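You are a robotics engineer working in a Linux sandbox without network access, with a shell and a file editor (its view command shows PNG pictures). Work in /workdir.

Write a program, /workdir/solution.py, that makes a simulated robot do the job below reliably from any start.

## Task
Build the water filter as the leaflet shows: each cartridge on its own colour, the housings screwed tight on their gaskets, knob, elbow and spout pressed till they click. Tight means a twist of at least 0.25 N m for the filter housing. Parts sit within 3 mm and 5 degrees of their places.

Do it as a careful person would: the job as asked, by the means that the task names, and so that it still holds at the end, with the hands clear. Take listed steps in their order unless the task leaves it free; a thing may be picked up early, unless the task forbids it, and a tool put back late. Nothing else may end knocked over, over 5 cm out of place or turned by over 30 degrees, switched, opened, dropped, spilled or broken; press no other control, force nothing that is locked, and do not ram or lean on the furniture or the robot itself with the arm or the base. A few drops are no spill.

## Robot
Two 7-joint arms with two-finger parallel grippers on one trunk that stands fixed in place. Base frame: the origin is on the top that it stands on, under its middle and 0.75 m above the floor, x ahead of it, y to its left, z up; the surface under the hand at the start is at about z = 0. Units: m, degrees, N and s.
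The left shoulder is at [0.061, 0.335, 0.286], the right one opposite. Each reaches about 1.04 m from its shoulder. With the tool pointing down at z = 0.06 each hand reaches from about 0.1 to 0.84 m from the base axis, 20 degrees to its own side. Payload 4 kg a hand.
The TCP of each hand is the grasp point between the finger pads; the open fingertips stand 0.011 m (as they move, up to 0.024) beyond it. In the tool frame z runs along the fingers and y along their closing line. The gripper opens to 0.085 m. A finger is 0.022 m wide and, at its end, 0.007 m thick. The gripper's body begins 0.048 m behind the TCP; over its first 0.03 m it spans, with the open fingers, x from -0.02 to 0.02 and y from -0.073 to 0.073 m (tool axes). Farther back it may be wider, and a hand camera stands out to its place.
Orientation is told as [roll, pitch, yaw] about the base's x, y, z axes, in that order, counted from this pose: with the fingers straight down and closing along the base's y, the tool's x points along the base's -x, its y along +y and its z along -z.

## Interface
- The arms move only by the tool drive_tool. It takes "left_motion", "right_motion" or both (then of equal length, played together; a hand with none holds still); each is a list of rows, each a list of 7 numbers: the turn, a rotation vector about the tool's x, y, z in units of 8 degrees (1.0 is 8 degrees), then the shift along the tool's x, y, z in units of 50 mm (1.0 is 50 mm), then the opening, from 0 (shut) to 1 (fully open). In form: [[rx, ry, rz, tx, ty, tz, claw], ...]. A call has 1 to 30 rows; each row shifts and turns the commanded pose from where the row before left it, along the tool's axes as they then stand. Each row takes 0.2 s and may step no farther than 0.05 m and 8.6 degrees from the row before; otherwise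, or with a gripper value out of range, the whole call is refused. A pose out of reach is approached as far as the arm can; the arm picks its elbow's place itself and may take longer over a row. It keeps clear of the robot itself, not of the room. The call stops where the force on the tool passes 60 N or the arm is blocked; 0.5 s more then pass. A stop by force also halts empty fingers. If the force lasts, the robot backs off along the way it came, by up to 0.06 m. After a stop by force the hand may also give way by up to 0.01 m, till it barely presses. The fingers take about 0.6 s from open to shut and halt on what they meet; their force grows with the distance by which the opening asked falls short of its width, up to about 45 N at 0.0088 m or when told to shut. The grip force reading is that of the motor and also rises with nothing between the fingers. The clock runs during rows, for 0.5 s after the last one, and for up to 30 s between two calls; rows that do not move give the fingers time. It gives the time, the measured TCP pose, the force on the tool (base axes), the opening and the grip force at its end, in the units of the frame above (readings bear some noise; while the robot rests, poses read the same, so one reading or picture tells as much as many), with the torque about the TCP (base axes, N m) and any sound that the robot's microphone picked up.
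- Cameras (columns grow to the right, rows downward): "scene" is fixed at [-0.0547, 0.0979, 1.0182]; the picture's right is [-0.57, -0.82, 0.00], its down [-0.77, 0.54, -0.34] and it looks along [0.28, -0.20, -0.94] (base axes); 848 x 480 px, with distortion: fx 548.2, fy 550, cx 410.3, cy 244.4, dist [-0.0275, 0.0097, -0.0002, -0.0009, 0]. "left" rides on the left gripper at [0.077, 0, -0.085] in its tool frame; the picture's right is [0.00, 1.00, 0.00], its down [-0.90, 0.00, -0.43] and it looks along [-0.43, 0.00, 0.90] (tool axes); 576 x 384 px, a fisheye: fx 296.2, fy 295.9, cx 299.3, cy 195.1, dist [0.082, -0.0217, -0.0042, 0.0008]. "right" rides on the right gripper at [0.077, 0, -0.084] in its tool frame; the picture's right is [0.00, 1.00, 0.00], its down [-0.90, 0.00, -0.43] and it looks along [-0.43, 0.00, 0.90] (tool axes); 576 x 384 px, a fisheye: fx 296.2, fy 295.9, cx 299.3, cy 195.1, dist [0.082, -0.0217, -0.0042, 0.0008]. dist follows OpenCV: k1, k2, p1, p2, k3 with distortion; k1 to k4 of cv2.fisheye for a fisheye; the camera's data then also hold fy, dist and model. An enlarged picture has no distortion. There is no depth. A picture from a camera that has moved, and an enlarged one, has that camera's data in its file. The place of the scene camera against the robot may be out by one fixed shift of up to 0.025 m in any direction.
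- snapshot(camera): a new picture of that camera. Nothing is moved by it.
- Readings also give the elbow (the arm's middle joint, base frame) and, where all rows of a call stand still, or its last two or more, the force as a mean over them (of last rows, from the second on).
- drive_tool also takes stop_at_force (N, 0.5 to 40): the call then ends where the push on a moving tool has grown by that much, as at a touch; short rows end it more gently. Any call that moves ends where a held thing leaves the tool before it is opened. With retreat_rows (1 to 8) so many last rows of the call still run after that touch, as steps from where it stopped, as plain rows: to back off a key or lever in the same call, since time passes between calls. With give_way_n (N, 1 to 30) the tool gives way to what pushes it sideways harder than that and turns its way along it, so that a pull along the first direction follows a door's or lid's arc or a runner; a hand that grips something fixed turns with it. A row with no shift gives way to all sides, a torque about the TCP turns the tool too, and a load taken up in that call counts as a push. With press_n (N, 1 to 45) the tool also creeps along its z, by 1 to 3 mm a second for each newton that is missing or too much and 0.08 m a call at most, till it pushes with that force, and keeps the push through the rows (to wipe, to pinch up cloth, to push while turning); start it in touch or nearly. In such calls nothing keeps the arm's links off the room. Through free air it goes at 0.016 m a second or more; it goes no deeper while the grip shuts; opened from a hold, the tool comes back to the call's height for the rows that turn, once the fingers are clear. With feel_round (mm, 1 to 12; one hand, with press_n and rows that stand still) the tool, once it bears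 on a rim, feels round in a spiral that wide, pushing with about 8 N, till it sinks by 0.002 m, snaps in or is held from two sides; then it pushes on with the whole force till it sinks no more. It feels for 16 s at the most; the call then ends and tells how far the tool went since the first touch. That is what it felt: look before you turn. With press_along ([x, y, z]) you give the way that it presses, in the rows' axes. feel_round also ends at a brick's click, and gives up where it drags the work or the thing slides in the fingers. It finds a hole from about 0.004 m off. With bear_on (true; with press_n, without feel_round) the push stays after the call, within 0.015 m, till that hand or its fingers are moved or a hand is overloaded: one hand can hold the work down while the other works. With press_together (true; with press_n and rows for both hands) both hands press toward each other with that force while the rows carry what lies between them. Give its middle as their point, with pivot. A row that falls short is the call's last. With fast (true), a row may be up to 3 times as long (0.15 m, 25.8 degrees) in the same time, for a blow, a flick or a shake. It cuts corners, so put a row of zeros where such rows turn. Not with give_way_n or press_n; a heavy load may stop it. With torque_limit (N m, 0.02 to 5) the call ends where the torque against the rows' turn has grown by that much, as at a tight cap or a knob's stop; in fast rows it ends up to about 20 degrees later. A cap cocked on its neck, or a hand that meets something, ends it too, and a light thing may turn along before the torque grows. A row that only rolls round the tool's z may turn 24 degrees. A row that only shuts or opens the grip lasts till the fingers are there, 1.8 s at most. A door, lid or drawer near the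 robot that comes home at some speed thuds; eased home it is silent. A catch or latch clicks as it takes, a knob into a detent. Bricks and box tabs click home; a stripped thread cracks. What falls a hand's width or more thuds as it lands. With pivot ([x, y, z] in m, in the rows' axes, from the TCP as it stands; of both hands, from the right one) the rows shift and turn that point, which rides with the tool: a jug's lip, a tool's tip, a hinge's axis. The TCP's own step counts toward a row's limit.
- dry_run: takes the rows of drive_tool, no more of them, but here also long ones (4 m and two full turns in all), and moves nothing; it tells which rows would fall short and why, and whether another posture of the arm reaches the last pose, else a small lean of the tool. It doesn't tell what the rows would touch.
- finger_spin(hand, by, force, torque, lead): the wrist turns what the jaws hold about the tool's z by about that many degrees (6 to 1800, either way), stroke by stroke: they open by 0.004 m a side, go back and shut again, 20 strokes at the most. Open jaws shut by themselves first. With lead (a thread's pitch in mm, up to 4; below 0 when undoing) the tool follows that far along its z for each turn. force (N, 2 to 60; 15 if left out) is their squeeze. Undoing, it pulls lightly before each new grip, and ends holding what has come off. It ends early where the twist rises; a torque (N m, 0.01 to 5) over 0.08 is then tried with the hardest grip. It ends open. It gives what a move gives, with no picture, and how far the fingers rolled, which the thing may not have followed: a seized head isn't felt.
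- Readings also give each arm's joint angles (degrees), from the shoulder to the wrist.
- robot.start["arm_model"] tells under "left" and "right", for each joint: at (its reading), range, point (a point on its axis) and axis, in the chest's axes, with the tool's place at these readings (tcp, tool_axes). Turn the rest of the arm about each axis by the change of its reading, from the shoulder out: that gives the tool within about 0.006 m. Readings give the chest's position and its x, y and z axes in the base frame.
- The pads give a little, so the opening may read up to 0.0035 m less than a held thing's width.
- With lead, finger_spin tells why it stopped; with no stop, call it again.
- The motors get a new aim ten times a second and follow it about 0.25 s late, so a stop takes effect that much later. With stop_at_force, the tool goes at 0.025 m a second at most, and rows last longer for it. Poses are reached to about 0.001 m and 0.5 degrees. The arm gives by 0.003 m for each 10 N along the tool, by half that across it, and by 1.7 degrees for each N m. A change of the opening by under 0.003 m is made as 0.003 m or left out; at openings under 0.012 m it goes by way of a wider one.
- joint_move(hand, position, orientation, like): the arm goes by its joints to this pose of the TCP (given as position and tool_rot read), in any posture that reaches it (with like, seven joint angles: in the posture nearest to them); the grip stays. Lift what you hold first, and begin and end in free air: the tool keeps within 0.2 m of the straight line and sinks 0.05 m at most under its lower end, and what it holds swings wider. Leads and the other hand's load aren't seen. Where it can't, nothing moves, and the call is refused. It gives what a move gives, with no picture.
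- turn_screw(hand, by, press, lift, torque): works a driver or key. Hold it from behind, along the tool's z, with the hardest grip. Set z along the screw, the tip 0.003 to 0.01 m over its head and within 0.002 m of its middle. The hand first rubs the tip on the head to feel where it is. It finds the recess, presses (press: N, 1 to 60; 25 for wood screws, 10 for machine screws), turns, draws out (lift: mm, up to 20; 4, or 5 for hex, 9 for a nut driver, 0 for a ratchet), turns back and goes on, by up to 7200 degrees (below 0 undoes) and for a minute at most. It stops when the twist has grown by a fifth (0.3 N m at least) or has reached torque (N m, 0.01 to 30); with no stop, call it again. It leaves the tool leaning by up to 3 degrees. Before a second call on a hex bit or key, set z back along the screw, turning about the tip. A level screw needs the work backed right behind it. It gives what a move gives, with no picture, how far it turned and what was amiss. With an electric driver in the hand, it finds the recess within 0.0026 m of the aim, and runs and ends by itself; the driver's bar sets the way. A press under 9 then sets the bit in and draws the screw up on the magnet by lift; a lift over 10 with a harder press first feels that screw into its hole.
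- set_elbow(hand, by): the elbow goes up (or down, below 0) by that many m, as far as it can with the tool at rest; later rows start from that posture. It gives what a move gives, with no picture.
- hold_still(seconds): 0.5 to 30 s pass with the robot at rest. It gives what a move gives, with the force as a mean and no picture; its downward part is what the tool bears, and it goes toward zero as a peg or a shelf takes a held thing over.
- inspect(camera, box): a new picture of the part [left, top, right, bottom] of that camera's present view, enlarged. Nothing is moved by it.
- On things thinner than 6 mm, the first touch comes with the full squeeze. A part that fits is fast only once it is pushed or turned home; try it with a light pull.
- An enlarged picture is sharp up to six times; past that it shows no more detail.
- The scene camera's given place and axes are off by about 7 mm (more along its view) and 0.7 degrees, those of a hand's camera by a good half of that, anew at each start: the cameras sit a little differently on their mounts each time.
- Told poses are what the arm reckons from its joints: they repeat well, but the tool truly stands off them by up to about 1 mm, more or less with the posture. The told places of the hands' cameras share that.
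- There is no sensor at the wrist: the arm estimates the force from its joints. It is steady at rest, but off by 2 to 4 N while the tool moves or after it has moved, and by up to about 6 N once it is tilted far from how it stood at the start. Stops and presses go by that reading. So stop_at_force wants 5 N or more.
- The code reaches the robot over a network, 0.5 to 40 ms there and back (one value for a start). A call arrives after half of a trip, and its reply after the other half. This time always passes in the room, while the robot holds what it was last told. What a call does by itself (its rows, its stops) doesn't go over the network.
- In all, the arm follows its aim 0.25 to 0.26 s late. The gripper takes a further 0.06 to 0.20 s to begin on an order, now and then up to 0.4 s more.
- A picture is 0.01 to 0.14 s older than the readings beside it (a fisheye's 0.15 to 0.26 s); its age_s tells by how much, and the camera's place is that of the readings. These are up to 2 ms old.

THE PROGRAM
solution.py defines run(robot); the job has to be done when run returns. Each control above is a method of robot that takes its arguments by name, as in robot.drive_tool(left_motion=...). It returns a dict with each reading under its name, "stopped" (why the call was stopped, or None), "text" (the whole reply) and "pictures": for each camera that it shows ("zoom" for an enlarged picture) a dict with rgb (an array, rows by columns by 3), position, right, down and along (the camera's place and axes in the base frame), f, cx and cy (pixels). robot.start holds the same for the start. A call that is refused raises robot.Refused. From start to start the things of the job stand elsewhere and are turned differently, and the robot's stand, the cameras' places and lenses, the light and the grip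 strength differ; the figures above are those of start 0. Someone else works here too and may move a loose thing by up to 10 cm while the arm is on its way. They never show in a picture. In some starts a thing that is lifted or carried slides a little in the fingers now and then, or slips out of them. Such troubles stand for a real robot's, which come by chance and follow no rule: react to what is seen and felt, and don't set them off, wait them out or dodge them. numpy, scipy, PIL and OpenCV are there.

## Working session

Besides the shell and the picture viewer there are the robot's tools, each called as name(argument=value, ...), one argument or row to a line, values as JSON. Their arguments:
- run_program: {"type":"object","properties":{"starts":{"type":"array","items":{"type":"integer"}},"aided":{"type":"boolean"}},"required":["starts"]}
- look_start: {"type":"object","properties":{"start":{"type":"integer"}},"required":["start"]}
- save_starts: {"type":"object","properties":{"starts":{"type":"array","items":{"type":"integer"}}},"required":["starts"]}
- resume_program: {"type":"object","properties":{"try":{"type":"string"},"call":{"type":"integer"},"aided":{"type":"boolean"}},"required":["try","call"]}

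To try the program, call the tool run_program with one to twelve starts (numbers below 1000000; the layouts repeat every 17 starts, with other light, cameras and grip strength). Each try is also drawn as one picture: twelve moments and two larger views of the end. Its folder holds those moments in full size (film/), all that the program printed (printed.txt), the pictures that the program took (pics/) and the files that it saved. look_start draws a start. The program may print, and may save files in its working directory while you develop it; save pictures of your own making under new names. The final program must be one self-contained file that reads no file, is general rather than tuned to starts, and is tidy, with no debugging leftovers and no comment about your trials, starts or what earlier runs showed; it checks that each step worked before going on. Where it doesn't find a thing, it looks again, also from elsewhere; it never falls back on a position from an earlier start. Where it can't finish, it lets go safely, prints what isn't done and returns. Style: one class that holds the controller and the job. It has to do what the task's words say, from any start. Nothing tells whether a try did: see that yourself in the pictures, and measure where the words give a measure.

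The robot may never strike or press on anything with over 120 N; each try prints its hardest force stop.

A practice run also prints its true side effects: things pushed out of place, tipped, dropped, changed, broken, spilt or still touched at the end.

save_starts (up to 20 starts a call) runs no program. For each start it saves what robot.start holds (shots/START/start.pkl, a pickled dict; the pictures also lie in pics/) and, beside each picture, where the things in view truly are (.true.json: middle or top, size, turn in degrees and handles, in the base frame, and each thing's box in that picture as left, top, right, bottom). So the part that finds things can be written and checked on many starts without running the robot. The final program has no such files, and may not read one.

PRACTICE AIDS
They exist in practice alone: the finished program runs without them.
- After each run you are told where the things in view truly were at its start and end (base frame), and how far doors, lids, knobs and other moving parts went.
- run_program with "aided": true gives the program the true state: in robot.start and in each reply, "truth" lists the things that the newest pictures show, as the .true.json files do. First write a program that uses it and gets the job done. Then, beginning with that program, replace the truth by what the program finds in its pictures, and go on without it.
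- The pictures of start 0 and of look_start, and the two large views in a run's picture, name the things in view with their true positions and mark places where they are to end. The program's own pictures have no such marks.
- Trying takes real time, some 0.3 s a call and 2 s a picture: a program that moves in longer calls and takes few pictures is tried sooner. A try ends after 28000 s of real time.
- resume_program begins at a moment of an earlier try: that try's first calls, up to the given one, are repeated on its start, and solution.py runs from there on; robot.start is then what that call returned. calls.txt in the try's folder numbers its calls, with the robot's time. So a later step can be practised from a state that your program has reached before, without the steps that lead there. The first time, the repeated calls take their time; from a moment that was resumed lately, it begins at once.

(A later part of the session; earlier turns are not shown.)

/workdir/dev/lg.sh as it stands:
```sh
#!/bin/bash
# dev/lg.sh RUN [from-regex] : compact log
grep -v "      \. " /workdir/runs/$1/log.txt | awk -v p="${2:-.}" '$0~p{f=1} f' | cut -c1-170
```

```bash
cd /workdir; for s in 85 89; do echo == $s; dev/lg.sh 039_start$s "INSTALL elbow" | grep -v "found\|find_base\|follow base\|forget" | cut -c1-150; done; echo == 92; dev/lg.sh 039_start92 "DROP elbow" | grep -v "find_base\|follow base" | cut -c1-150 | head -90
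```

```text
== 85
  80.1 INSTALL elbow
 118.3   tray (297.6 254.6 0.3|-0.0 -0.0 -178.6)
 118.3   plan elbow right cost 2.3 tilt 2 w 0.018 [ 0.3543 -0.3394  0.0228] lean 0 
 136.0    follow elbow #2 0.71 True d (0.2 0.9 -0.0|0.1 -0.0 0.5)
 141.7    follow elbow #3 0.71 True d (0.2 0.8 0.0|0.0 -0.3 0.1)
 143.8   draw_out
 147.8    follow holder #4 0.56 True d (-0.3 -1.1 -0.0|0.1 0.0 0.0)
 147.8   insert
 149.1 ** DROP elbow [ 0.3548 -0.3382  0.114 ]
 150.6 !! elbow: it slipped out of the fingers
 191.8    locate #10 0.42 True [ 0.3545 -0.3402  0.0211] lean 4 d (-0.8 1.0 -1.8|4.2 -0.5 1.5)
 191.8   plan elbow left cost 4.2 tilt 19 w 0.018 [ 0.3545 -0.3402  0.0211] lean 4 
 213.9    follow elbow #11 0.55 True d (0.6 -0.1 0.0|-0.1 0.3 0.3)
 219.5    follow elbow #12 0.50 True d (0.6 -0.5 0.0|0.0 0.0 1.5)
 222.3   draw_out
 226.4    follow holder #13 0.55 True d (0.8 -0.3 -0.0|0.1 0.0 0.0)
 226.4   insert
 239.7    load #14 0.58 True d (-0.1 -0.2 0.1|0.3 -0.3 0.1)
 244.3    load #16 0.50 True d (-0.2 0.0 0.1|0.0 -0.5 -0.0)
 260.2    press clicked
 264.5    examine #19 0.69 (1.4 -1.5 30.0|-1.7 -2.4 1.4) lean 2.9 True
 264.5 INSTALL spout
 264.5   plan spout right cost 1.0 tilt 6 w 0.009 [ 0.3536 -0.4351  0.0725] lean 2 
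 275.6    follow spout #20 0.45 True d (1.3 -1.4 -0.0|0.1 0.2 0.7)
 284.2    follow spout #21 0.36 True d (0.3 -0.3 0.0|0.0 -0.1 -0.0)
 290.0    follow spout #22 0.46 True d (-0.2 0.3 0.1|-0.1 -0.1 -0.0)
 292.6   draw_out
 296.8    follow holder #23 0.63 True d (0.1 -0.1 -0.0|-0.0 -0.0 0.0)
 296.8   insert
 296.8 ** DROP spout [ 0.3553 -0.4331  0.1188]
 300.1 !! spout: it slipped out of the fingers
 334.4    locate #27 0.46 True [ 0.2964 -0.4273  0.0311] lean 90 d (-0.2 -0.1 -0.3|0.3 0.4 0.3)
 352.1    locate #30 0.39 True [ 0.3753 -0.4824  0.0088] lean 89 d (0.8 1.3 -2.8|0.7 -10.2 -5.0)
 358.6    bare spots [[0.49, -0.42, 0.0], [0.47, -0.31, 0.0], [0.46, -0.56, 0.0], [0.3, -0.56, 0.0], [0.19, -0.55, 0.0]]
 358.6   plan spout right cost 13.5 tilt 42 w 0.009 [ 0.3753 -0.4824  0.0088] lean 89 via (355.2 -410.8 3.8|-0.0 -0.0 60.0)
 376.1    follow spout #31 0.35 True d (-1.2 2.8 -0.5|0.3 -1.0 0.4)
 382.6    follow spout #32 0.27 True d (-0.4 1.6 0.2|0.0 -1.0 -0.2)
 387.1   set_down
 399.1    load #33 0.36 True d (2.2 0.6 -2.7|-2.1 0.7 1.3)
 399.1    follow holder #34 0.55 True d (0.5 -0.1 -0.0|0.0 0.0 0.0)
 424.1   plan spout right cost 1.4 tilt 26 w 0.009 [ 0.333  -0.3979  0.0725] lean 3 
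 435.4    follow spout #36 0.44 True d (0.6 -0.3 0.0|-0.0 0.1 0.3)
 440.9    follow spout #37 0.43 True d (-0.3 0.3 0.1|-0.1 -0.0 -0.0)
 447.1    follow spout #38 0.40 True d (-0.1 0.8 -0.0|-0.3 0.2 -0.0)
 449.6   draw_out
 453.6    follow holder #39 0.63 True d (-0.6 0.8 0.0|-0.0 -0.0 -0.0)
 453.6   insert
 461.0    load #40 0.38 True d (0.5 0.3 -0.1|-0.1 0.3 0.6)
 466.0    load #42 0.35 True d (-0.2 0.4 0.2|-0.1 -0.2 0.3)
 478.7    press clicked
 484.2    examine #45 0.38 (-0.5 -0.1 30.7|-0.0 0.5 0.7) lean 0.5 True
 491.5 END cpu 102
== 89
  83.6 INSTALL elbow
  91.4   tray (305.3 -504.1 0.3|-0.0 0.0 0.0)
 132.3   tray (305.0 105.3 -0.3|0.0 -0.0 180.0)
 147.0   plan elbow right cost 2.9 tilt 14 w 0.018 [ 0.3551 -0.4877  0.0229] lean 0 
 163.6    follow elbow #2 0.68 True d (-0.3 0.1 -0.0|0.0 -0.1 0.6)
 167.9    follow elbow #3 0.64 True d (0.1 0.5 0.0|-0.2 -0.1 0.4)
 172.2   draw_out
 176.3    follow holder #4 0.51 True d (0.4 -0.5 -0.1|0.1 0.0 0.0)
 177.8 ** DROP elbow [ 0.3545 -0.4872  0.0982]
 179.5 !! elbow: it slipped out of the fingers
 202.0    follow tray #6 0.58 True d (1.0 0.1 0.2|-0.0 0.0 0.1)
 221.1    locate #11 0.00 True [ 0.3574 -0.4918  0.0273] lean 18 d (-1.2 4.2 4.6|17.0 6.3 -0.2)
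 221.1   plan elbow right cost 2.1 tilt 18 w 0.018 [ 0.3574 -0.4918  0.0273] lean 18 
 236.6    follow elbow #12 0.53 True d (-0.0 -1.3 0.0|-0.0 0.1 -1.0)
 240.9    follow elbow #13 0.39 True d (0.1 -1.1 0.0|0.1 0.0 -0.8)
 246.2   insert
 257.0    load #14 0.38 True d (0.5 -0.3 0.3|0.3 0.0 -0.2)
 262.4    load #16 0.38 True d (0.2 0.0 0.0|-0.0 0.0 -0.1)
 277.4    press clicked
 281.4    examine #19 0.52 (0.1 -0.1 29.9|-0.4 -0.4 0.0) lean 0.6 True
 281.4 INSTALL spout
 281.4   plan spout right cost 1.0 tilt 9 w 0.009 [ 0.3551 -0.5847  0.0729] lean 2 
 288.4    follow spout #20 0.44 True d (0.7 0.1 -0.0|0.0 0.2 -1.2)
 297.9    follow spout #21 0.45 True d (-0.1 -0.5 0.1|0.0 0.2 0.0)
 303.9    follow spout #22 0.40 True d (-0.3 -0.0 -0.1|0.1 -0.0 0.0)
 306.6   draw_out
 310.8    follow holder #23 0.64 True d (0.1 -0.2 -0.0|0.0 -0.0 0.0)
 310.8   insert
 310.8 ** DROP spout [ 0.355  -0.5813  0.119 ]
 314.6 !! spout: it slipped out of the fingers
 336.6    follow tray #25 0.60 True d (3.1 -1.2 -0.0|-0.0 0.0 -0.1)
 350.3    follow tray #26 0.58 True d (-3.8 0.4 0.2|-0.0 -0.0 0.0)
 376.8    locate #29 0.27 True [ 0.3822 -0.6189  0.0108] lean 90 d (-1.4 -0.2 -2.0|-2.0 -0.7 -0.5)
 388.0    bare spots [[0.45, -0.3, 0.0], [0.47, -0.52, 0.0], [0.28, -0.51, 0.0], [0.49, -0.62, 0.0]]
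 388.0   plan spout right cost 43.8 tilt 30 w 0.009 [ 0.3822 -0.6189  0.0108] lean 90 via (355.3 -559.5 4.3|0.0 -0.0 59.8)
 403.7    follow spout #30 0.25 True d (-0.3 -0.1 1.4|-0.1 -2.1 -1.0)
 408.8    follow spout #31 0.25 True d (1.7 -1.7 0.9|-0.4 -1.3 0.9)
 413.4   set_down
 425.1    load #32 0.32 True d (-0.4 -0.2 -0.7|0.2 -0.5 0.4)
 425.1    follow holder #33 0.42 True d (-0.7 -0.3 0.0|0.0 -0.0 0.0)
 451.9   plan spout right cost 1.6 tilt 29 w 0.009 [ 0.332  -0.5466  0.073 ] lean 3 
 463.5    follow spout #35 0.34 True d (-1.8 -4.5 -0.0|0.1 0.0 8.7)
 469.6    follow spout #36 0.35 True d (0.1 0.1 -0.1|-0.0 -0.0 -0.0)
 475.9    follow spout #37 0.33 True d (-0.3 0.1 0.3|-0.2 0.0 -0.0)
 478.5   draw_out
 482.6    follow holder #38 0.54 True d (-1.1 -0.2 0.0|-0.0 -0.0 -0.0)
 482.6   insert
 487.5    load #39 0.31 True d (0.2 -0.1 -0.0|0.2 0.1 -0.1)
 491.9    load #41 0.26 True d (0.1 0.1 -0.3|-0.0 0.2 0.1)
 502.8    press clicked
 509.1    examine #44 0.26 (0.1 -2.5 31.4|-1.9 0.1 0.1) lean 1.9 True
 516.4 END cpu 135
== 92
 158.8 ** DROP elbow [ 0.4603 -0.2232  0.1522]
 160.3    forget elbow [ 0.4603 -0.2231  0.1522]
 160.3 !! elbow: it slipped out of the fingers
 176.4   found elbow [ 0.4914 -0.2242  0.0155] lean 89 0.58  pic 18
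 193.5    locate #10 0.28 True [ 0.4911 -0.2235  0.0099] lean 88 d (-0.2 0.8 -5.6|4.7 -1.7 0.5)
 215.4    bare spots [[0.17, -0.25, 0.0], [0.48, -0.49, 0.0], [0.44, -0.62, 0.0], [0.14, -0.62, 0.0]]
 215.4   plan elbow right cost 45.4 tilt 9 w 0.035 [ 0.4911 -0.2235  0.0099] lean 87 via (488.5 -471.0 9.0|69.3 -69.3 69.3)
 247.1    follow elbow #11 0.65 True d (1.1 0.1 1.8|-2.2 0.3 -1.1)
 251.6    follow elbow #12 0.65 True d (0.3 -0.1 -0.1|-1.3 0.2 1.0)
 257.4   set_down
 266.4    load #13 0.70 True d (-0.6 -0.2 2.9|0.1 0.1 0.7)
 286.5   plan elbow right cost 7.7 tilt 53 w 0.035 [ 0.4798 -0.4902  0.0116] lean 89 
 302.1    follow elbow #15 0.75 True d (0.1 -0.1 0.4|-0.7 0.2 0.3)
 306.4    follow elbow #16 0.70 True d (0.1 0.1 0.1|-1.4 -1.0 0.2)
 310.9   insert
 326.9    load #17 0.60 True d (0.1 0.0 -0.2|-0.3 0.5 0.1)
 333.1    load #19 0.57 True d (0.0 0.1 -0.1|-0.1 0.3 0.0)
 354.7    press clicked
 358.8    examine #22 0.66 (1.4 -1.4 30.4|-3.4 3.1 9.3) lean 4.6 True
 358.8 !! The elbow is fast, but seems to point 9 degrees aside.
 358.8 INSTALL spout
 358.8   plan spout right cost 3.0 tilt 6 w 0.009 [ 0.3559 -0.5321  0.0723] lean 2 
 366.9    follow spout #23 0.40 True d (-0.5 0.5 0.0|-0.1 0.1 0.2)
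 376.3    follow spout #24 0.48 True d (0.3 -1.0 0.1|0.0 -0.1 -0.0)
 384.6    follow spout #25 0.46 True d (-0.1 -0.0 0.1|0.1 0.1 0.0)
 386.3   draw_out
 390.6    follow holder #26 0.61 True d (-0.3 -0.6 -0.0|-0.0 -0.1 0.0)
 392.0 ** DROP spout [ 0.3545 -0.5295  0.1493]
 393.3    forget spout [ 0.3551 -0.5296  0.149 ]
 395.0 !! spout: it slipped out of the fingers
 416.6    follow tray #28 0.64 True d (-0.4 -0.8 0.1|-0.0 0.0 -0.1)
 416.6    forget housing [ 0.2858 -0.5216  0.0317]
 416.6   found spout [ 0.3404 -0.5829  0.0108] lean 92 0.42  pic 37
 436.4    locate #31 0.00 True [ 0.3394 -0.5823  0.0093] lean 92 d (-1.0 0.6 -1.5|1.8 1.1 -0.1)
 452.1    follow tray #32 0.64 True d (-0.9 0.1 0.1|-0.0 -0.0 -0.0)
 452.1   found housing [ 0.2824 -0.5055  0.0312] lean 90 0.43  pic 41
 466.4    locate #34 0.48 True [ 0.2824 -0.5052  0.0305] lean 90 d (-0.1 0.2 -0.7|0.0 -0.1 0.3)
 475.2    bare spots [[0.16, -0.25, 0.0], [0.47, -0.52, 0.0], [0.44, -0.62, 0.0], [0.14, -0.62, 0.0]]
 475.2   plan spout right cost 38.7 tilt 15 w 0.009 [ 0.3394 -0.5823  0.0093] lean 92 
 491.3    follow spout #35 0.34 True d (2.0 0.9 -0.4|1.4 1.3 1.1)
 498.3 !! spout: the right hand met something
 524.2    bare spots [[0.16, -0.25, 0.0], [0.48, -0.49, 0.0], [0.44, -0.62, 0.0], [0.14, -0.62, 0.0]]
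 524.2   plan housing right cost 3.6 tilt 14 w 0.055 [ 0.2824 -0.5052  0.0305] lean 90 via (140.0 -570.0 28.0|69.3 69.3 -69.3)
 538.9    follow housing #37 0.63 True d (-0.8 -0.2 0.6|-0.0 0.2 0.1)
 543.9    follow housing #38 0.51 True d (0.1 0.1 -0.2|0.0 -0.1 -0.1)
 548.5   set_down
 556.0    load #39 0.57 True d (-0.1 -0.2 0.2|0.0 0.0 0.1)
 597.6    bare spots [[0.47, -0.52, 0.0], [0.17, -0.25, 0.0], [0.44, -0.62, 0.0], [0.48, 0.23, 0.0]]
 597.6   plan spout right cost 21.2 tilt 46 w 0.009 [ 0.3414 -0.5814  0.0089] lean 91 via (406.5 -685.3 11.0|-38.5 85.8 32.1)
 612.6    follow spout #41 0.27 True d (-16.1 -8.4 0.5|-0.0 0.1 -0.8)
 617.8    follow spout #42 0.00 False d (0.0 0.0 0.0|0.0 -0.0 0.0)
 617.8    forget spout [ 0.3253 -0.5898  0.0094]
 620.1 !! spout: the spout isn't where it was
 641.3    follow tray #44 0.65 True d (0.7 -0.2 0.1|-0.0 0.0 -0.0)
 641.3   found spout [ 0.3395 -0.5825  0.0099] lean 92 0.54  pic 60
 659.0    locate #47 0.00 True [ 0.3391 -0.5824  0.0084] lean 91 d (-0.5 0.1 -1.5|1.2 2.3 -0.2)
 676.2    bare spots [[0.16, -0.25, 0.0], [0.48, -0.49, 0.0], [0.44, -0.62, 0.0], [0.5, 0.21, 0.0]]
 676.2   plan spout right cost 37.1 tilt 55 w 0.009 [ 0.3391 -0.5824  0.0084] lean 91 
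 693.8    follow spout #48 0.42 True d (1.9 0.9 -0.2|0.1 -0.1 0.7)
 702.1 !! spout: the right hand met something
 738.6    bare spots [[0.16, -0.25, 0.0], [0.48, -0.49, 0.0], [0.44, -0.62, 0.0], [0.5, 0.19, 0.0]]
 738.6   plan spout right cost 36.7 tilt 43 w 0.009 [ 0.341  -0.5815  0.0082] lean 91 
 751.3    follow spout #50 0.27 True d (7.6 2.9 -0.0|1.4 0.8 0.4)
 758.3 !! spout: the right hand met something
 790.1    bare spots [[0.16, -0.25, 0.0], [0.48, -0.49, 0.0], [0.44, -0.62, 0.0], [0.5, 0.21, 0.0]]
 790.1   plan spout right cost 36.4 tilt 31 w 0.009 [ 0.3486 -0.5786  0.0082] lean 91 
 807.2    follow spout #52 0.46 True d (-4.0 -0.6 0.8|0.4 -0.4 -0.2)
 815.3 !! spout: the right hand met something
 851.2    bare spots [[0.48, -0.49, 0.0], [0.17, -0.25, 0.0], [0.44, -0.62, 0.0], [0.5, 0.19, 0.0]]
 851.2   plan spout right cost 24.8 tilt 46 w 0.009 [ 0.3446 -0.5792  0.009 ] lean 91 via (406.5 -685.3 11.0|-38.5 85.8 32.1)
 870.0    follow spout #54 0.40 True d (0.1 -0.0 0.1|1.2 2.4 0.9)
 876.6    follow spout #55 0.42 True d (-0.1 0.1 0.2|1.2 0.4 0.1)
 882.5    forget spout [ 0.3446 -0.5791  0.0093]
 882.5 !! spout: the fingers missed it
 907.5    follow tray #57 0.62 True d (3.7 6.2 0.0|-0.0 0.0 1.1)
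 907.5   found spout [ 0.3453 -0.5785  0.0101] lean 92 0.53  pic 84
 924.4    locate #60 0.00 True [ 0.3444 -0.5785  0.0094] lean 91 d (-0.9 -0.0 -0.7|1.5 2.0 -0.2)
 941.1    bare spots [[0.16, -0.25, 0.0], [0.48, -0.49, 0.0], [0.44, -0.62, 0.0], [0.48, 0.22, 0.0]]
 941.1   plan spout left cost inf tilt 86 w 0.009 [ 0.3444 -0.5785  0.0094] lean 91 
 941.1   drag
 958.9    forget spout [ 0.3444 -0.6135  0.0094]
 978.0    follow tray #62 0.67 True d (-0.3 -3.1 0.1|-0.0 0.0 -0.0)
 978.0   found spout [ 0.3448 -0.5793  0.0106] lean 92 0.56  pic 91
 995.2    locate #65 0.00 True [ 0.3442 -0.5793  0.0091] lean 92 d (-0.5 -0.0 -1.5|0.7 0.8 0.0)
1011.8    bare spots [[0.16, -0.25, 0.0], [0.48, -0.49, 0.0], [0.44, -0.62, 0.0], [0.48, 0.23, 0.0]]
1011.8   plan spout right cost 40.2 tilt 56 w 0.009 [ 0.3442 -0.5793  0.0091] lean 92 
1034.1    follow spout #66 0.38 True d (2.2 0.9 -0.5|-0.7 1.0 1.1)
1041.2 !! spout: the right hand met something
1070.8    bare spots [[0.16, -0.25, 0.0], [0.48, -0.49, 0.0], [0.44, -0.62, 0.0], [0.14, -0.46, 0.0]]
1070.8   plan spout right cost 44.2 tilt 23 w 0.009 [ 0.3465 -0.5784  0.0085] lean 90 via (406.5 -685.3 11.0|-38.5 85.8 32.1)
```

```bash
cd /workdir; dev/lg.sh 039_start94 "DROP spout" | grep -v "find_base\|follow base" | cut -c1-150 | head -30; grep -h "tray\|END" runs/039*/log.txt
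```

```text
 307.4 ** DROP spout [ 0.2321 -0.1477  0.1439]
 308.9    forget spout [ 0.2322 -0.1477  0.1438]
 310.4 !! spout: it slipped out of the fingers
 341.0   found spout [ 0.3605 -0.3305  0.072 ] lean 2 0.36  pic 35
 373.8    forget spout [ 0.3605 -0.3305  0.072 ]
 373.8    locate #31 0.00 False [ 0.3605 -0.3305  0.072 ] lean 3 d (0.0 0.0 0.0|-0.0 -0.0 -0.0)
 417.6    follow tray #32 0.62 True d (-0.3 0.2 0.1|0.0 0.0 -0.1)
 447.1    follow tray #33 0.64 True d (0.3 0.6 0.2|0.0 0.0 0.0)
 514.8    forget housing [ 0.2283 -0.4006  0.0323]
 547.4    follow tray #34 0.65 True d (-0.0 -0.9 0.2|0.0 0.0 0.1)
 580.5   found housing [ 0.2282 -0.4003  0.0326] lean 89 0.09  pic 44
 599.0    locate #37 0.45 True [ 0.2282 -0.4003  0.0324] lean 90 d (-0.1 -0.0 -0.2|0.4 0.1 0.1)
 635.9    follow tray #38 0.74 True d (3.3 4.3 0.0|0.0 -0.0 1.3)
 780.2    follow tray #39 0.63 True d (0.4 0.6 0.1|0.0 0.0 -0.1)
 814.8    follow tray #40 0.64 True d (-3.3 -4.6 0.1|-0.0 0.0 -1.4)
 878.8    forget housing [ 0.2282 -0.4003  0.0324]
 985.5 !! FAILED 
 990.7 END cpu 607
 118.3   tray (297.6 254.6 0.3|-0.0 -0.0 -178.6)
 491.5 END cpu 102
  91.4   tray (305.3 -504.1 0.3|-0.0 0.0 0.0)
 132.3   tray (305.0 105.3 -0.3|0.0 -0.0 180.0)
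 202.0    follow tray #6 0.58 True d (1.0 0.1 0.2|-0.0 0.0 0.1)
 336.6    follow tray #25 0.60 True d (3.1 -1.2 -0.0|-0.0 0.0 -0.1)
 350.3    follow tray #26 0.58 True d (-3.8 0.4 0.2|-0.0 -0.0 0.0)
 516.4 END cpu 135
  90.6   tray (306.2 -451.0 -0.1|0.0 0.0 179.4)
 126.5   tray (294.6 155.8 -0.3|0.0 0.0 -0.8)
 416.6    follow tray #28 0.64 True d (-0.4 -0.8 0.1|-0.0 0.0 -0.1)
 452.1    follow tray #32 0.64 True d (-0.9 0.1 0.1|-0.0 -0.0 -0.0)
 641.3    follow tray #44 0.65 True d (0.7 -0.2 0.1|-0.0 0.0 -0.0)
 907.5    follow tray #57 0.62 True d (3.7 6.2 0.0|-0.0 0.0 1.1)
 978.0    follow tray #62 0.67 True d (-0.3 -3.1 0.1|-0.0 0.0 -0.0)
1118.5 END cpu 253
  88.7   tray (254.4 -405.1 -0.2|-0.0 0.0 -179.9)
 125.2   tray (254.9 204.7 -0.0|0.0 0.0 0.1)
 178.2    follow tray #6 0.65 True d (0.0 -0.1 0.2|0.0 0.0 -0.0)
 417.6    follow tray #32 0.62 True d (-0.3 0.2 0.1|0.0 0.0 -0.1)
 447.1    follow tray #33 0.64 True d (0.3 0.6 0.2|0.0 0.0 0.0)
 547.4    follow tray #34 0.65 True d (-0.0 -0.9 0.2|0.0 0.0 0.1)
 635.9    follow tray #38 0.74 True d (3.3 4.3 0.0|0.0 -0.0 1.3)
 780.2    follow tray #39 0.63 True d (0.4 0.6 0.1|0.0 0.0 -0.1)
 814.8    follow tray #40 0.64 True d (-3.3 -4.6 0.1|-0.0 0.0 -1.4)
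 990.7 END cpu 607
```

```bash
cd /workdir; python3 - <<'E'
import cv2,glob,os,numpy as np
def P(r,i):
    F=sorted(glob.glob(f'/workdir/runs/{r}/pics/*_zoom.png'),key=lambda f:int(os.path.basename(f).split('_')[0])); return cv2.imread(F[i-1])
def G(r,n): return cv2.imread(f'/workdir/runs/{r}/fit{n:03d}.jpg')
ims=[P('039_start94',33),P('039_start94',34),P('039_start94',35),G('039_start92',29),G('039_start92',35),G('039_start92',55)]
cv2.imwrite('/workdir/pics/a.png',np.vstack([np.hstack([cv2.resize(i,(600,600)) for i in ims[k:k+3]]) for k in (0,3)]))
E
grep -A12 "^ 491.3" runs/039_start92/log.txt | cut -c1-160 | head -12; grep -A14 "^ 941.1   drag" runs/039_start92/log.txt | cut -c1-160
```

```text
 491.3    follow spout #35 0.34 True d (2.0 0.9 -0.4|1.4 1.3 1.1)
 492.5       . d r 1 [324.9, -573.2, 66.6] F [-0.1, 1.2, 0.8] T -0.08 w 0.0229 q [0, -76] 
 492.5       . settled (-0.4 -0.2 0.2|-0.2 -0.1 0.0)
 493.2       . d r 1 [324.0, -573.9, 66.7] F [-0.3, 1.0, 0.4] T -0.1 w 0.0229 q [0, -76] 8 
 495.5       . d r 8 [329.3, -567.1, 38.5] F [-0.9, 0.2, 2.0] T 0.05 w 0.0229 q [-2, -75] 8 row 8 (right hand): touch
 496.6       . d r 2 [329.5, -567.6, 38.6] F [-1.2, 2.0, 1.7] T -0.07 w 0.0229 q [-2, -75] 8 row 2 (right hand): touch
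 498.3       . d r 6 [323.5, -574.9, 71.9] F [-0.9, 1.1, -0.1] T -0.18 w 0.0229 q [1, -76] 
 498.3 !! spout: the right hand met something
 498.3   find_base
 499.5       . d r 2 [323.8, -573.8, 120.3] F [-1.6, 0.5, -1.6] T -0.11 w 0.0229 q [3, -80] 
 504.3       . j r 0 [0.2, -629.9, 380.1] F [-0.5, 0.9, -0.4] T -0.09 w 0.0229 q [13, 2] 
 508.0       . j l 0 [378.4, -140.2, 336.5] F [0.4, 0.2, -0.2] T 0.12 w 0.0853 q [-2, 0] 
 941.1   drag
 945.7       . j l 0 [460.4, 420.6, 420.0] F [-1.7, 2.1, 0.3] T 0.07 w 0.0853 q [3, 4] 
 949.3       . j r 0 [376.3, -534.5, 75.2] F [-0.8, -0.1, -0.2] T -0.05 w 0.0853 q [0, -7] 
 951.0       . d r 3 [376.2, -534.6, 75.2] F [-0.8, -0.1, -0.2] T -0.04 w 0.0 q [0, -7] 
 951.7       . d r 1 [375.7, -534.6, 53.7] F [-0.6, -0.6, -0.1] T 0.01 w 0.0 q [0, -7] 
 951.7       . settled (-0.0 0.3 -0.2|0.1 -0.3 0.0)
 954.8       . d r 13 [375.7, -534.1, 46.5] F [-0.8, -0.5, 0.3] T 0.02 w 0.0 q [0, -7] 7 row 13 (right hand): touch
 955.5       . d r 1 [375.6, -534.0, 46.5] F [-0.7, -0.6, -0.1] T 0.04 w 0.0 q [0, -7] 
 957.8       . d r 9 [375.3, -569.1, 46.0] F [0.1, -0.9, 0.1] T 0.0 w 0.0 q [0, -3] 10 
 958.9       . d r 3 [374.9, -568.8, 76.6] F [0.6, 0.3, -0.6] T -0.08 w 0.0 q [0, -3] 
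 958.9    forget spout [ 0.3444 -0.6135  0.0094]
 958.9   find_base
 962.6       . j r 0 [-0.5, -629.6, 380.0] F [-1.0, 0.0, -0.8] T -0.02 w 0.0 q [9, 2] 
 966.3       . j l 0 [378.1, -140.3, 336.8] F [-0.1, 2.0, 0.2] T 0.16 w 0.0853 q [-2, 0] 
 967.3    follow base #61 0.75 True d (-0.2 -0.0 -0.0|0.0 -0.0 -0.0)
```

View /workdir/pics/a.png

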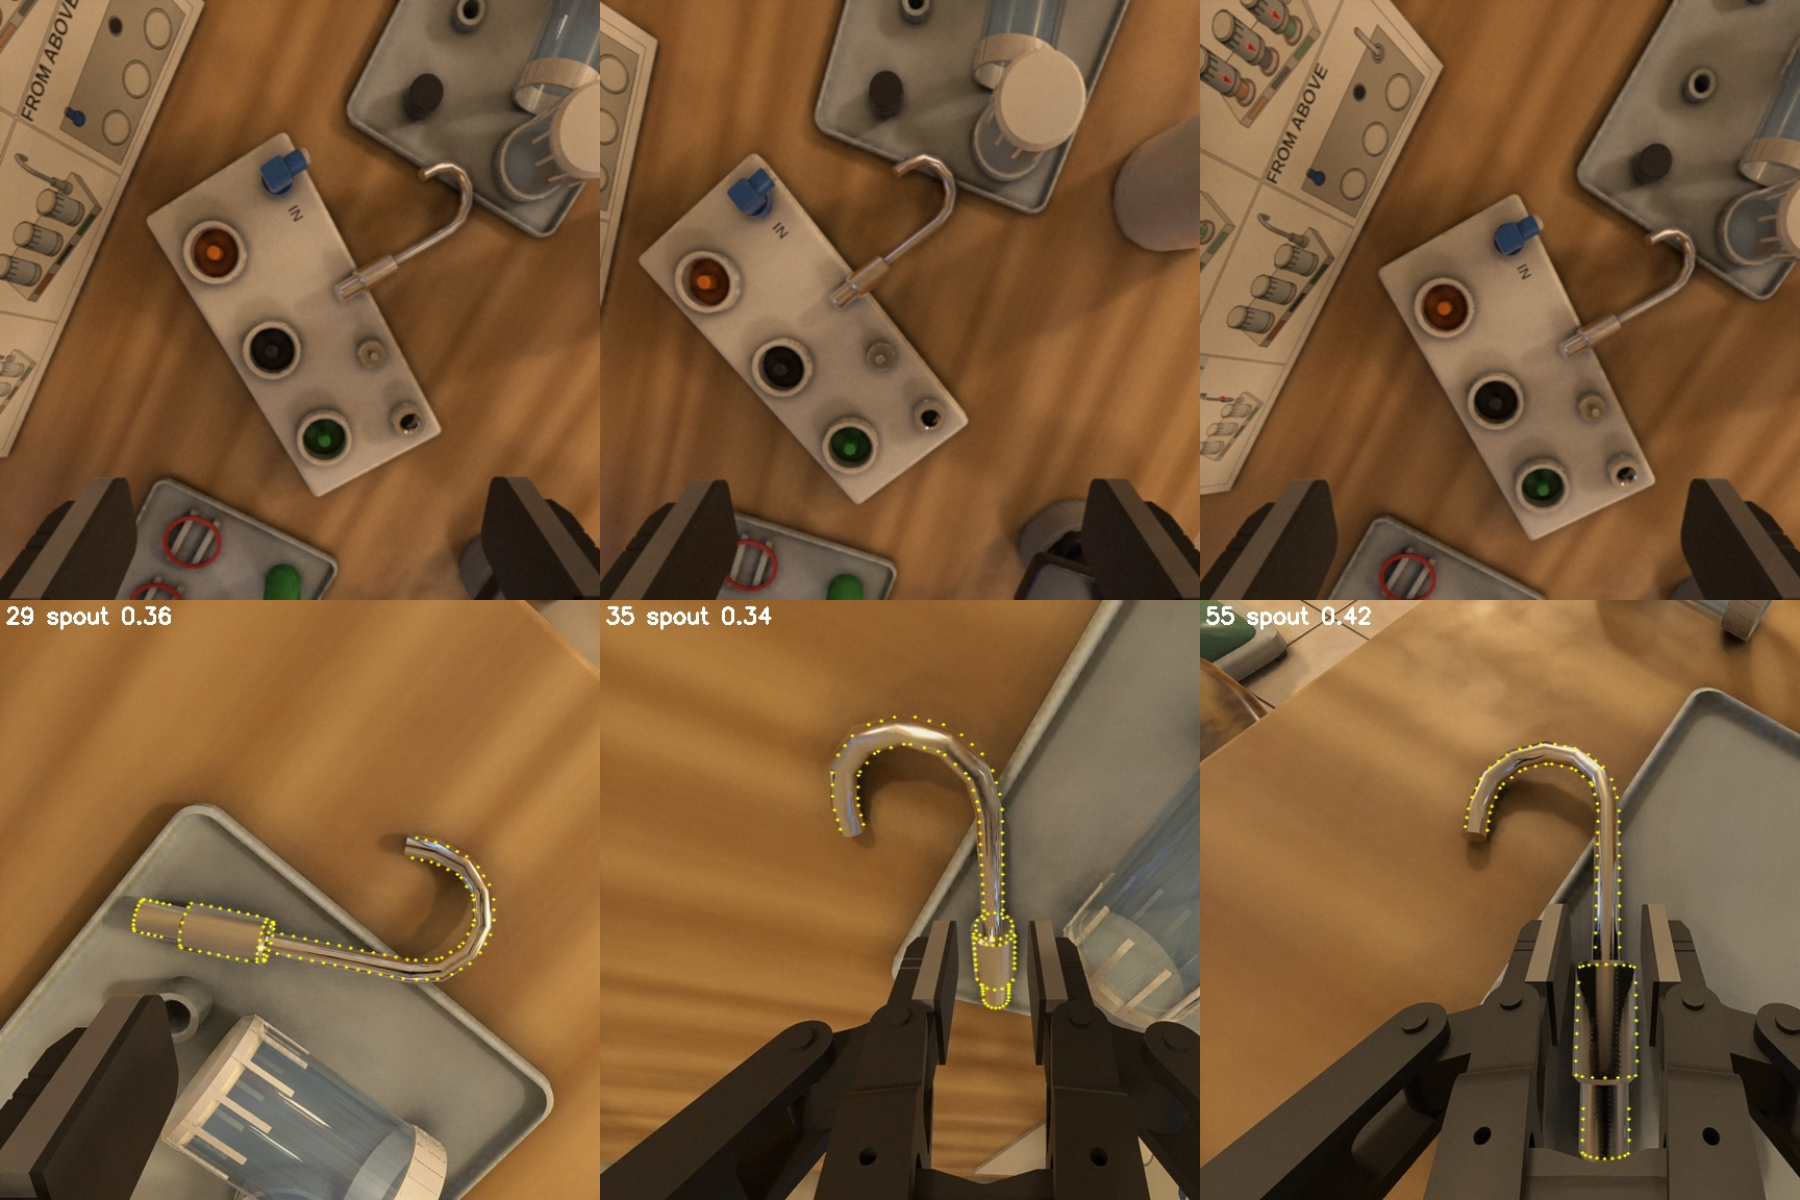

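```bash
cd /workdir && ls && wc -l src/*.py dev/*.py && cat dev/mk.sh && cat dev/debug.py
```

```text
all.txt
bak
dev
lst.py
pics
runs
shots
solution.py
src
start0
   198 src/a_geom.py
   282 src/b_wire.py
   264 src/c_parts.py
    36 src/d_space.py
   967 src/e_job.py
    29 dev/cal.py
    63 dev/core0.py
   127 dev/debug.py
    35 dev/det.py
    13 dev/e1.py
    21 dev/e2.py
    35 dev/e3.py
    48 dev/e4.py
    26 dev/e5.py
    11 dev/ed.py
    15 dev/fing.py
     5 dev/fits.py
    21 dev/g1.py
    34 dev/g2.py
    56 dev/lib0.py
    49 dev/lib1.py
     8 dev/mock0.py
    13 dev/mont.py
    34 dev/plan.py
    39 dev/rt.py
    56 dev/sim.py
    13 dev/spins.py
    11 dev/t1.py
    16 dev/t2.py
    23 dev/t3.py
    16 dev/t4.py
    57 dev/tools.py
    63 dev/vis.py
     9 dev/x1.py
    18 dev/x2.py
  2711 total
#!/bin/bash
# dev/mk.sh final | [DROP="dict(elbow=1)"] [SEED=n] [FROM="run time"] [NSTEPS=n] dev/mk.sh [only kinds...]
cd /workdir
if [ "$1" = final ]; then cat src/[a-e]_*.py > solution.py; else (cat src/[a-e]_*.py dev/debug.py; echo "ONLY='$*'.split(); DROP=${DROP:-dict()}; SEED=${SEED:-0}; NSTEPS=${NSTEPS:-99}; TROUBLED=${TROUBLED:-0}; SKEW=${SKEW:-0}"
python3 - $FROM <<'P'
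import sys,pickle,base64
if len(sys.argv)<3: print('STATE=None')
else:
    S=pickle.load(open(f'runs/{sys.argv[1]}/states.pkl','rb')); t=min(S,key=lambda t:abs(t-float(sys.argv[2])))
    print('STATE=%r'%base64.b64encode(S[t]))
    L=[l.split() for l in open(f'runs/{sys.argv[1]}/calls.txt') if l[0].isdigit()]
    print('state at',t,'calls',[l for l in L if abs(float(l[1])-t)<.3],file=sys.stderr)
P
) > solution.py; fi
python3 -c "import runpy,os;os.chdir('/tmp');runpy.run_path('/workdir/solution.py')"


# ======== development logging ========
import re as _re, base64 as _b64, zlib as _zl, pickle as _pk, traceback as _tb, time as _tm
np.set_printoptions(precision=4, suppress=True, linewidth=250)
_LOG = open('log.txt', 'w'); _S = Record(t0=1e9, n=0, last='', name='', job=None, fits=[], pics=0)
def _p(*a): print('%6.1f' % _S.job.state['time_s'], *a, file=_LOG, flush=True)
def _ps(p): return '(%.1f %.1f %.1f|%.1f %.1f %.1f)' % (*p[:3, 3] * 1e3, *Rotation.from_matrix(p[:3, :3]).as_rotvec(degrees=True))
def _draw(view, model, pose, text):
    im = view.rgb[:, :, ::-1].astype(np.uint8).copy(); q = project(view, model, inv(view.camera) @ pose)
    for u in q.at[0][q.seen[0]]: cv2.circle(im, (int(u[0] * 16), int(u[1] * 16)), 16, (0, 255, 255), -1, cv2.LINE_AA, 4)
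    _S.n += 1; cv2.putText(im, '%d %s' % (_S.n, text), (5, 22), 0, .7, (255, 255, 255), 2); cv2.imwrite('fit%03d.jpg' % _S.n, im)
_bf = best_fit
def best_fit(views, model, guesses, pivot=None):
    view = views[-1]; guesses = list(guesses); s, p = out = _bf(views, model, guesses, pivot); name = _S.name; poses = guesses[0][0]
    if p is None: p = poses.reshape(-1, 4, 4)[len(poses.reshape(-1,4,4))//2]
    if len(model) < 9: return out
    _draw(view, model, p, '%s %.2f' % (name, s)); _S.prev = _S.last; _S.last = '#%d %.2f' % (_S.n, s)
    _S.fits.append(dict(n=_S.n, pic=view.pic, name=name, camera=view.camera, tool=view.tool, pose=p, score=s, veil=cv2.imencode('.png', np.uint16(np.minimum(view.veil, 6) * 1e4))[1], model=model.astype(np.float32), prior=poses.reshape(-1,4,4)[len(poses.reshape(-1,4,4))//2]))
    return out
def _wrap(name, before=None, after=None):
    f = getattr(FilterBuilder, name)
    def g(self, *a, **k):
        _S.job = self; c = before(self, *a, **k) if before else None
        r = f(self, *a, **k)
        if after: after(self, r, c, *a, **k)
        return r
    setattr(FilterBuilder, name, g)
def _call(J, r, c, control, **k):
    st = J.state; h = k.get('hand') or ('left' if 'left_motion' in k else 'right' if 'right_motion' in k else None)
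    if not h: return
    ex = [l[:260] for l in st['text'].split('\n') if not l.startswith(('left', 'right', 'time_s', 'chest', 'stops so', 'stopped in'))]
    o = {a: b for a, b in k.items() if a in ('stop_at_force', 'press_n', 'feel_round')}
    _p('      .', control[0], h[0], len(k.get(h + '_motion', [])), (np.array(st[h + '_position']) * 1e3).round(1).tolist(), 'F', st[h + '_contact_force'], 'T', st[h + '_ft_torque'][2], 'w', st[h + '_gripper_width'], 'q', [round(st[h + '_joint angles'][i]) for i in (2, 6)], *o.values(), _re.sub('the force on the tool changed by as much.*', 'touch', (st['stopped'] or '').replace('stopped in ',''))[:200], *ex)
_oc = FilterBuilder.call
def _nc(J, control, **k):
    _S.job = J; rb = J.robot
    class P:
        Refused = rb.Refused
        def __getattr__(s, n):
            def f(**kk):
                J.robot = rb; r = getattr(rb, n)(**kk); J.state.update(r); _call(J, r, None, control, **k); return r
            return f
    J.robot = P()
    try: return _oc(J, control, **k)
    finally: J.robot = rb
FilterBuilder.call = _nc
def _look(J, r, c, *a, **k): _S.pics += 1; r.pic = _S.pics
_wrap('look', after=_look)
def _nm(t): _S.name = t.kind.name; return t
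_wrap('follow', lambda J, t, *a: _nm(t).pose, lambda J, r, c, t, *a: _p('   follow', t.kind.name, _S.last, r, 'd', _ps(frame(middle(t.kind, t.pose) - middle(t.kind, c), t.pose[:3, :3] @ c[:3, :3].T))))
_wrap('follow_load', lambda J, v: _nm(J.load).grip, lambda J, r, c, v: _p('   load', _S.last, r, 'd', _ps(frame(J.load.grip[:3, 3] - c[:3, 3], J.load.grip[:3, :3] @ c[:3, :3].T))))
_wrap('examine', lambda J, t, *a: _nm(t), after=lambda J, r, c, t, h, seat, *a: _p('   examine', _S.last, _ps(J.offset(t, seat)), 'lean %.1f' % lean(J.offset(t, seat)), t.fast))
_wrap('settle', after=lambda J, r, c, h, g, w=.0007: w < .001 and _p('      . settled', _ps(inv(g) @ J.tool(h))))
_wrap('note', after=lambda J, t, c, k, p, v: _p('  found', k.name, middle(k, p), 'lean %d' % lean(p), '%.2f' % likeness([J.veiled(v, t)], k, p), t.colour if k is CARTRIDGE else '', 'pic', v.pic))
_wrap('locate', lambda J, t, v: _nm(t).pose, lambda J, r, c, t, v: _p('   locate', _S.last, any(t is o for o in J.things), middle(t.kind, t.pose), 'lean %.0f' % lean(t.pose), 'd', _ps(frame(middle(t.kind, t.pose) - middle(t.kind, c), t.pose[:3, :3] @ c[:3, :3].T))))
_wrap('forget', lambda J, t: _p('   forget', t.kind.name, middle(t.kind, t.pose)))
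_wrap('bare_spots', after=lambda J, r, c: _p('   bare spots', np.round(r, 2).tolist()))
_wrap('calibrate', lambda J, h: J.mounts[h], lambda J, r, c, h: _p('calibrated', h, _ps(inv(c) @ J.mounts[h]), 'base', _ps(J.base.pose), np.round(np.float64(J.neck_colours), 2).tolist()))
_wrap('choose', after=lambda J, r, *a: _p('  plan', r.thing.kind.name, r.hand, 'cost %.1f tilt %d w %.3f' % (r.cost, 180 - lean(r.thing.pose @ r.grasp), r.width), middle(r.thing.kind, r.thing.pose), 'lean %d' % lean(r.thing.pose), '' if r.stop is None else 'via ' + _ps(r.stop)))
_wrap('install', lambda J, k, s: _p('INSTALL', k.name))
for _n in ('drag', 'draw_out', 'insert', 'screw', 'push_home', 'strip_down', 'find_base', 'set_down'): _wrap(_n, lambda J, *a, _n=_n, **k: _p('  ' + _n))
_wrap('press', after=lambda J, r, *a: _p('   press', r))
_print = print
def print(*a, **k):
    _print(*a, **k)
    if 'file' not in k: _p('!!', *a)
_KINDS = {**{k.name: k for k in PARTS}, 'holder': HOLDERS['spout'], 'holder2': HOLDERS['elbow'], 'tray': TRAY}
class _Pick(_pk.Pickler):
    def persistent_id(s, o): return next((n for n, k in [*_KINDS.items(), *enumerate([*NECKS, INLET, STEM, OUTLET])] if k is o), None) if isinstance(o, (Record, np.ndarray)) else None
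    def reducer_override(s, o): return NotImplemented
class _Unp(_pk.Unpickler):
    def persistent_load(s, n): return _KINDS[n] if isinstance(n, str) else [*NECKS, INLET, STEM, OUTLET][n]
def _dump(J, *a):
    import io
    d = {k: v for k, v in vars(J).items() if k not in ('robot', 'troubles', 'install', 'attempt', 'prepare')}
    d['state'] = {k: v for k, v in J.state.items() if k != 'pictures'}; d['lenses'] = {h: {**l, 'rgb': np.zeros(l['rgb'].shape[:2], bool)} for h, l in J.lenses.items()}
    con = [(t, t.kind) for t in J.things if t is J.base]
    for t, k in con: t.kind = Record(**{**vars(k), 'contrasts': len(k.contrasts)})
    b = io.BytesIO(); _Pick(b).dump(d)
    for t, k in con: t.kind = k
    _S.states[J.state['time_s']] = _zl.compress(b.getvalue())
def _limit(J, *a):
    if DROP and J.state['time_s'] > _S.t0 + 700: raise TimeoutError
_S.states = {}; _wrap('attempt', _dump); _wrap('attempt', _limit); _wrap('recover', _limit)
_wrap('detect', lambda J, v: len(J.loose(TRAY)), lambda J, r, c, v: len(J.loose(TRAY)) > c and _p('  tray', _ps(J.loose(TRAY)[-1].pose)))
def _drop(J):
    t = J.load; _S.drop = None; _p('** DROP', t.kind.name, middle(t.kind, t.pose)); J.set_fingers(t.hand, t.width + max(t.kind.room, .012))
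    J.forget(t); J.release(); raise RuntimeError('dropped')
def _picked(J, r, c, plan):
    t = plan.thing; _S.drop = None
    if SKEW and not t.kind.round: t.grip = t.grip @ turn(Z, SKEW)
    if not getattr(t, 'dropped', 0) and _S.dropped.count(len(J.steps)) < 1 and _S.rng.random() < DROP.get(t.kind.name, 0):
        _S.drop = _S.rng.choice(['top', 'top', 'top', 'lift', 'mid', 'mid', 'mid', 'hover']); _S.dropped.append(len(J.steps))
    if _S.drop == 'lift': J.rise(t.hand, .03); _drop(J)
_S.drop = None; _S.dropped = []; _wrap('pick', after=_picked)
_sw = FilterBuilder.swing
def _swing(J, hand, a, b):
    if _S.drop == 'top' and J.load and J.load.hand == hand: _drop(J)
    if _S.drop == 'mid' and J.load and J.load.hand == hand:
        _S.drop = None; _sw(J, hand, a, a + (b - a) * _S.rng.uniform(.03, 1)); _drop(J)
    _sw(J, hand, a, b)
FilterBuilder.swing = _swing
_wrap('lower', lambda J, *a: J.load and _S.drop == 'hover' and _drop(J), lambda J, *a: J.load and _S.drop == 'low' and _drop(J))
def run(robot):
    if STATE:
        import io
        J = _S.job = FilterBuilder.__new__(FilterBuilder); vars(J).update(_Unp(io.BytesIO(_zl.decompress(_b64.b64decode(STATE)))).load())
        J.robot, J.troubles = robot, (RuntimeError, robot.Refused); J.prepare = lambda h: None; J.base.kind.contrasts = BASE.contrasts[:J.base.kind.contrasts]
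        _p('resumed', robot.start.get('time_s')); J.steps = J.steps[:NSTEPS]; n0 = len(J.steps); globals()['leaflet_steps'] = lambda b: J.steps
        if TROUBLED: J.attempt = lambda k, s, t: FilterBuilder.attempt(J, k, s, t or (len(J.steps) == n0))
    else: J = _S.job = FilterBuilder(robot)
    _S.rng = np.random.default_rng(int(abs(sum(J.state['left_joint angles']) + 7 * sum(J.state['right_position'])) * 1e4) + SEED)
    inst = J.install
    def install(k, s):
        if ONLY and k.name not in ONLY: return
        _S.t0 = J.state['time_s']
        try: inst(k, s)
        except (RuntimeError, TimeoutError) as e:
            if not DROP: raise
            print('FAILED', e); J.withdraw(); _S.t0 = 1e9
            for q in PARTS: q.count -= J.missing(q)
    J.install = install
    try: J.build()
    except Exception: _p(_tb.format_exc()); _print('crashed')
    _p('END cpu %d' % _tm.process_time())
    _pk.dump(_S.fits, open('fits.pkl', 'wb')); _pk.dump(_S.states, open('states.pkl', 'wb'))
```

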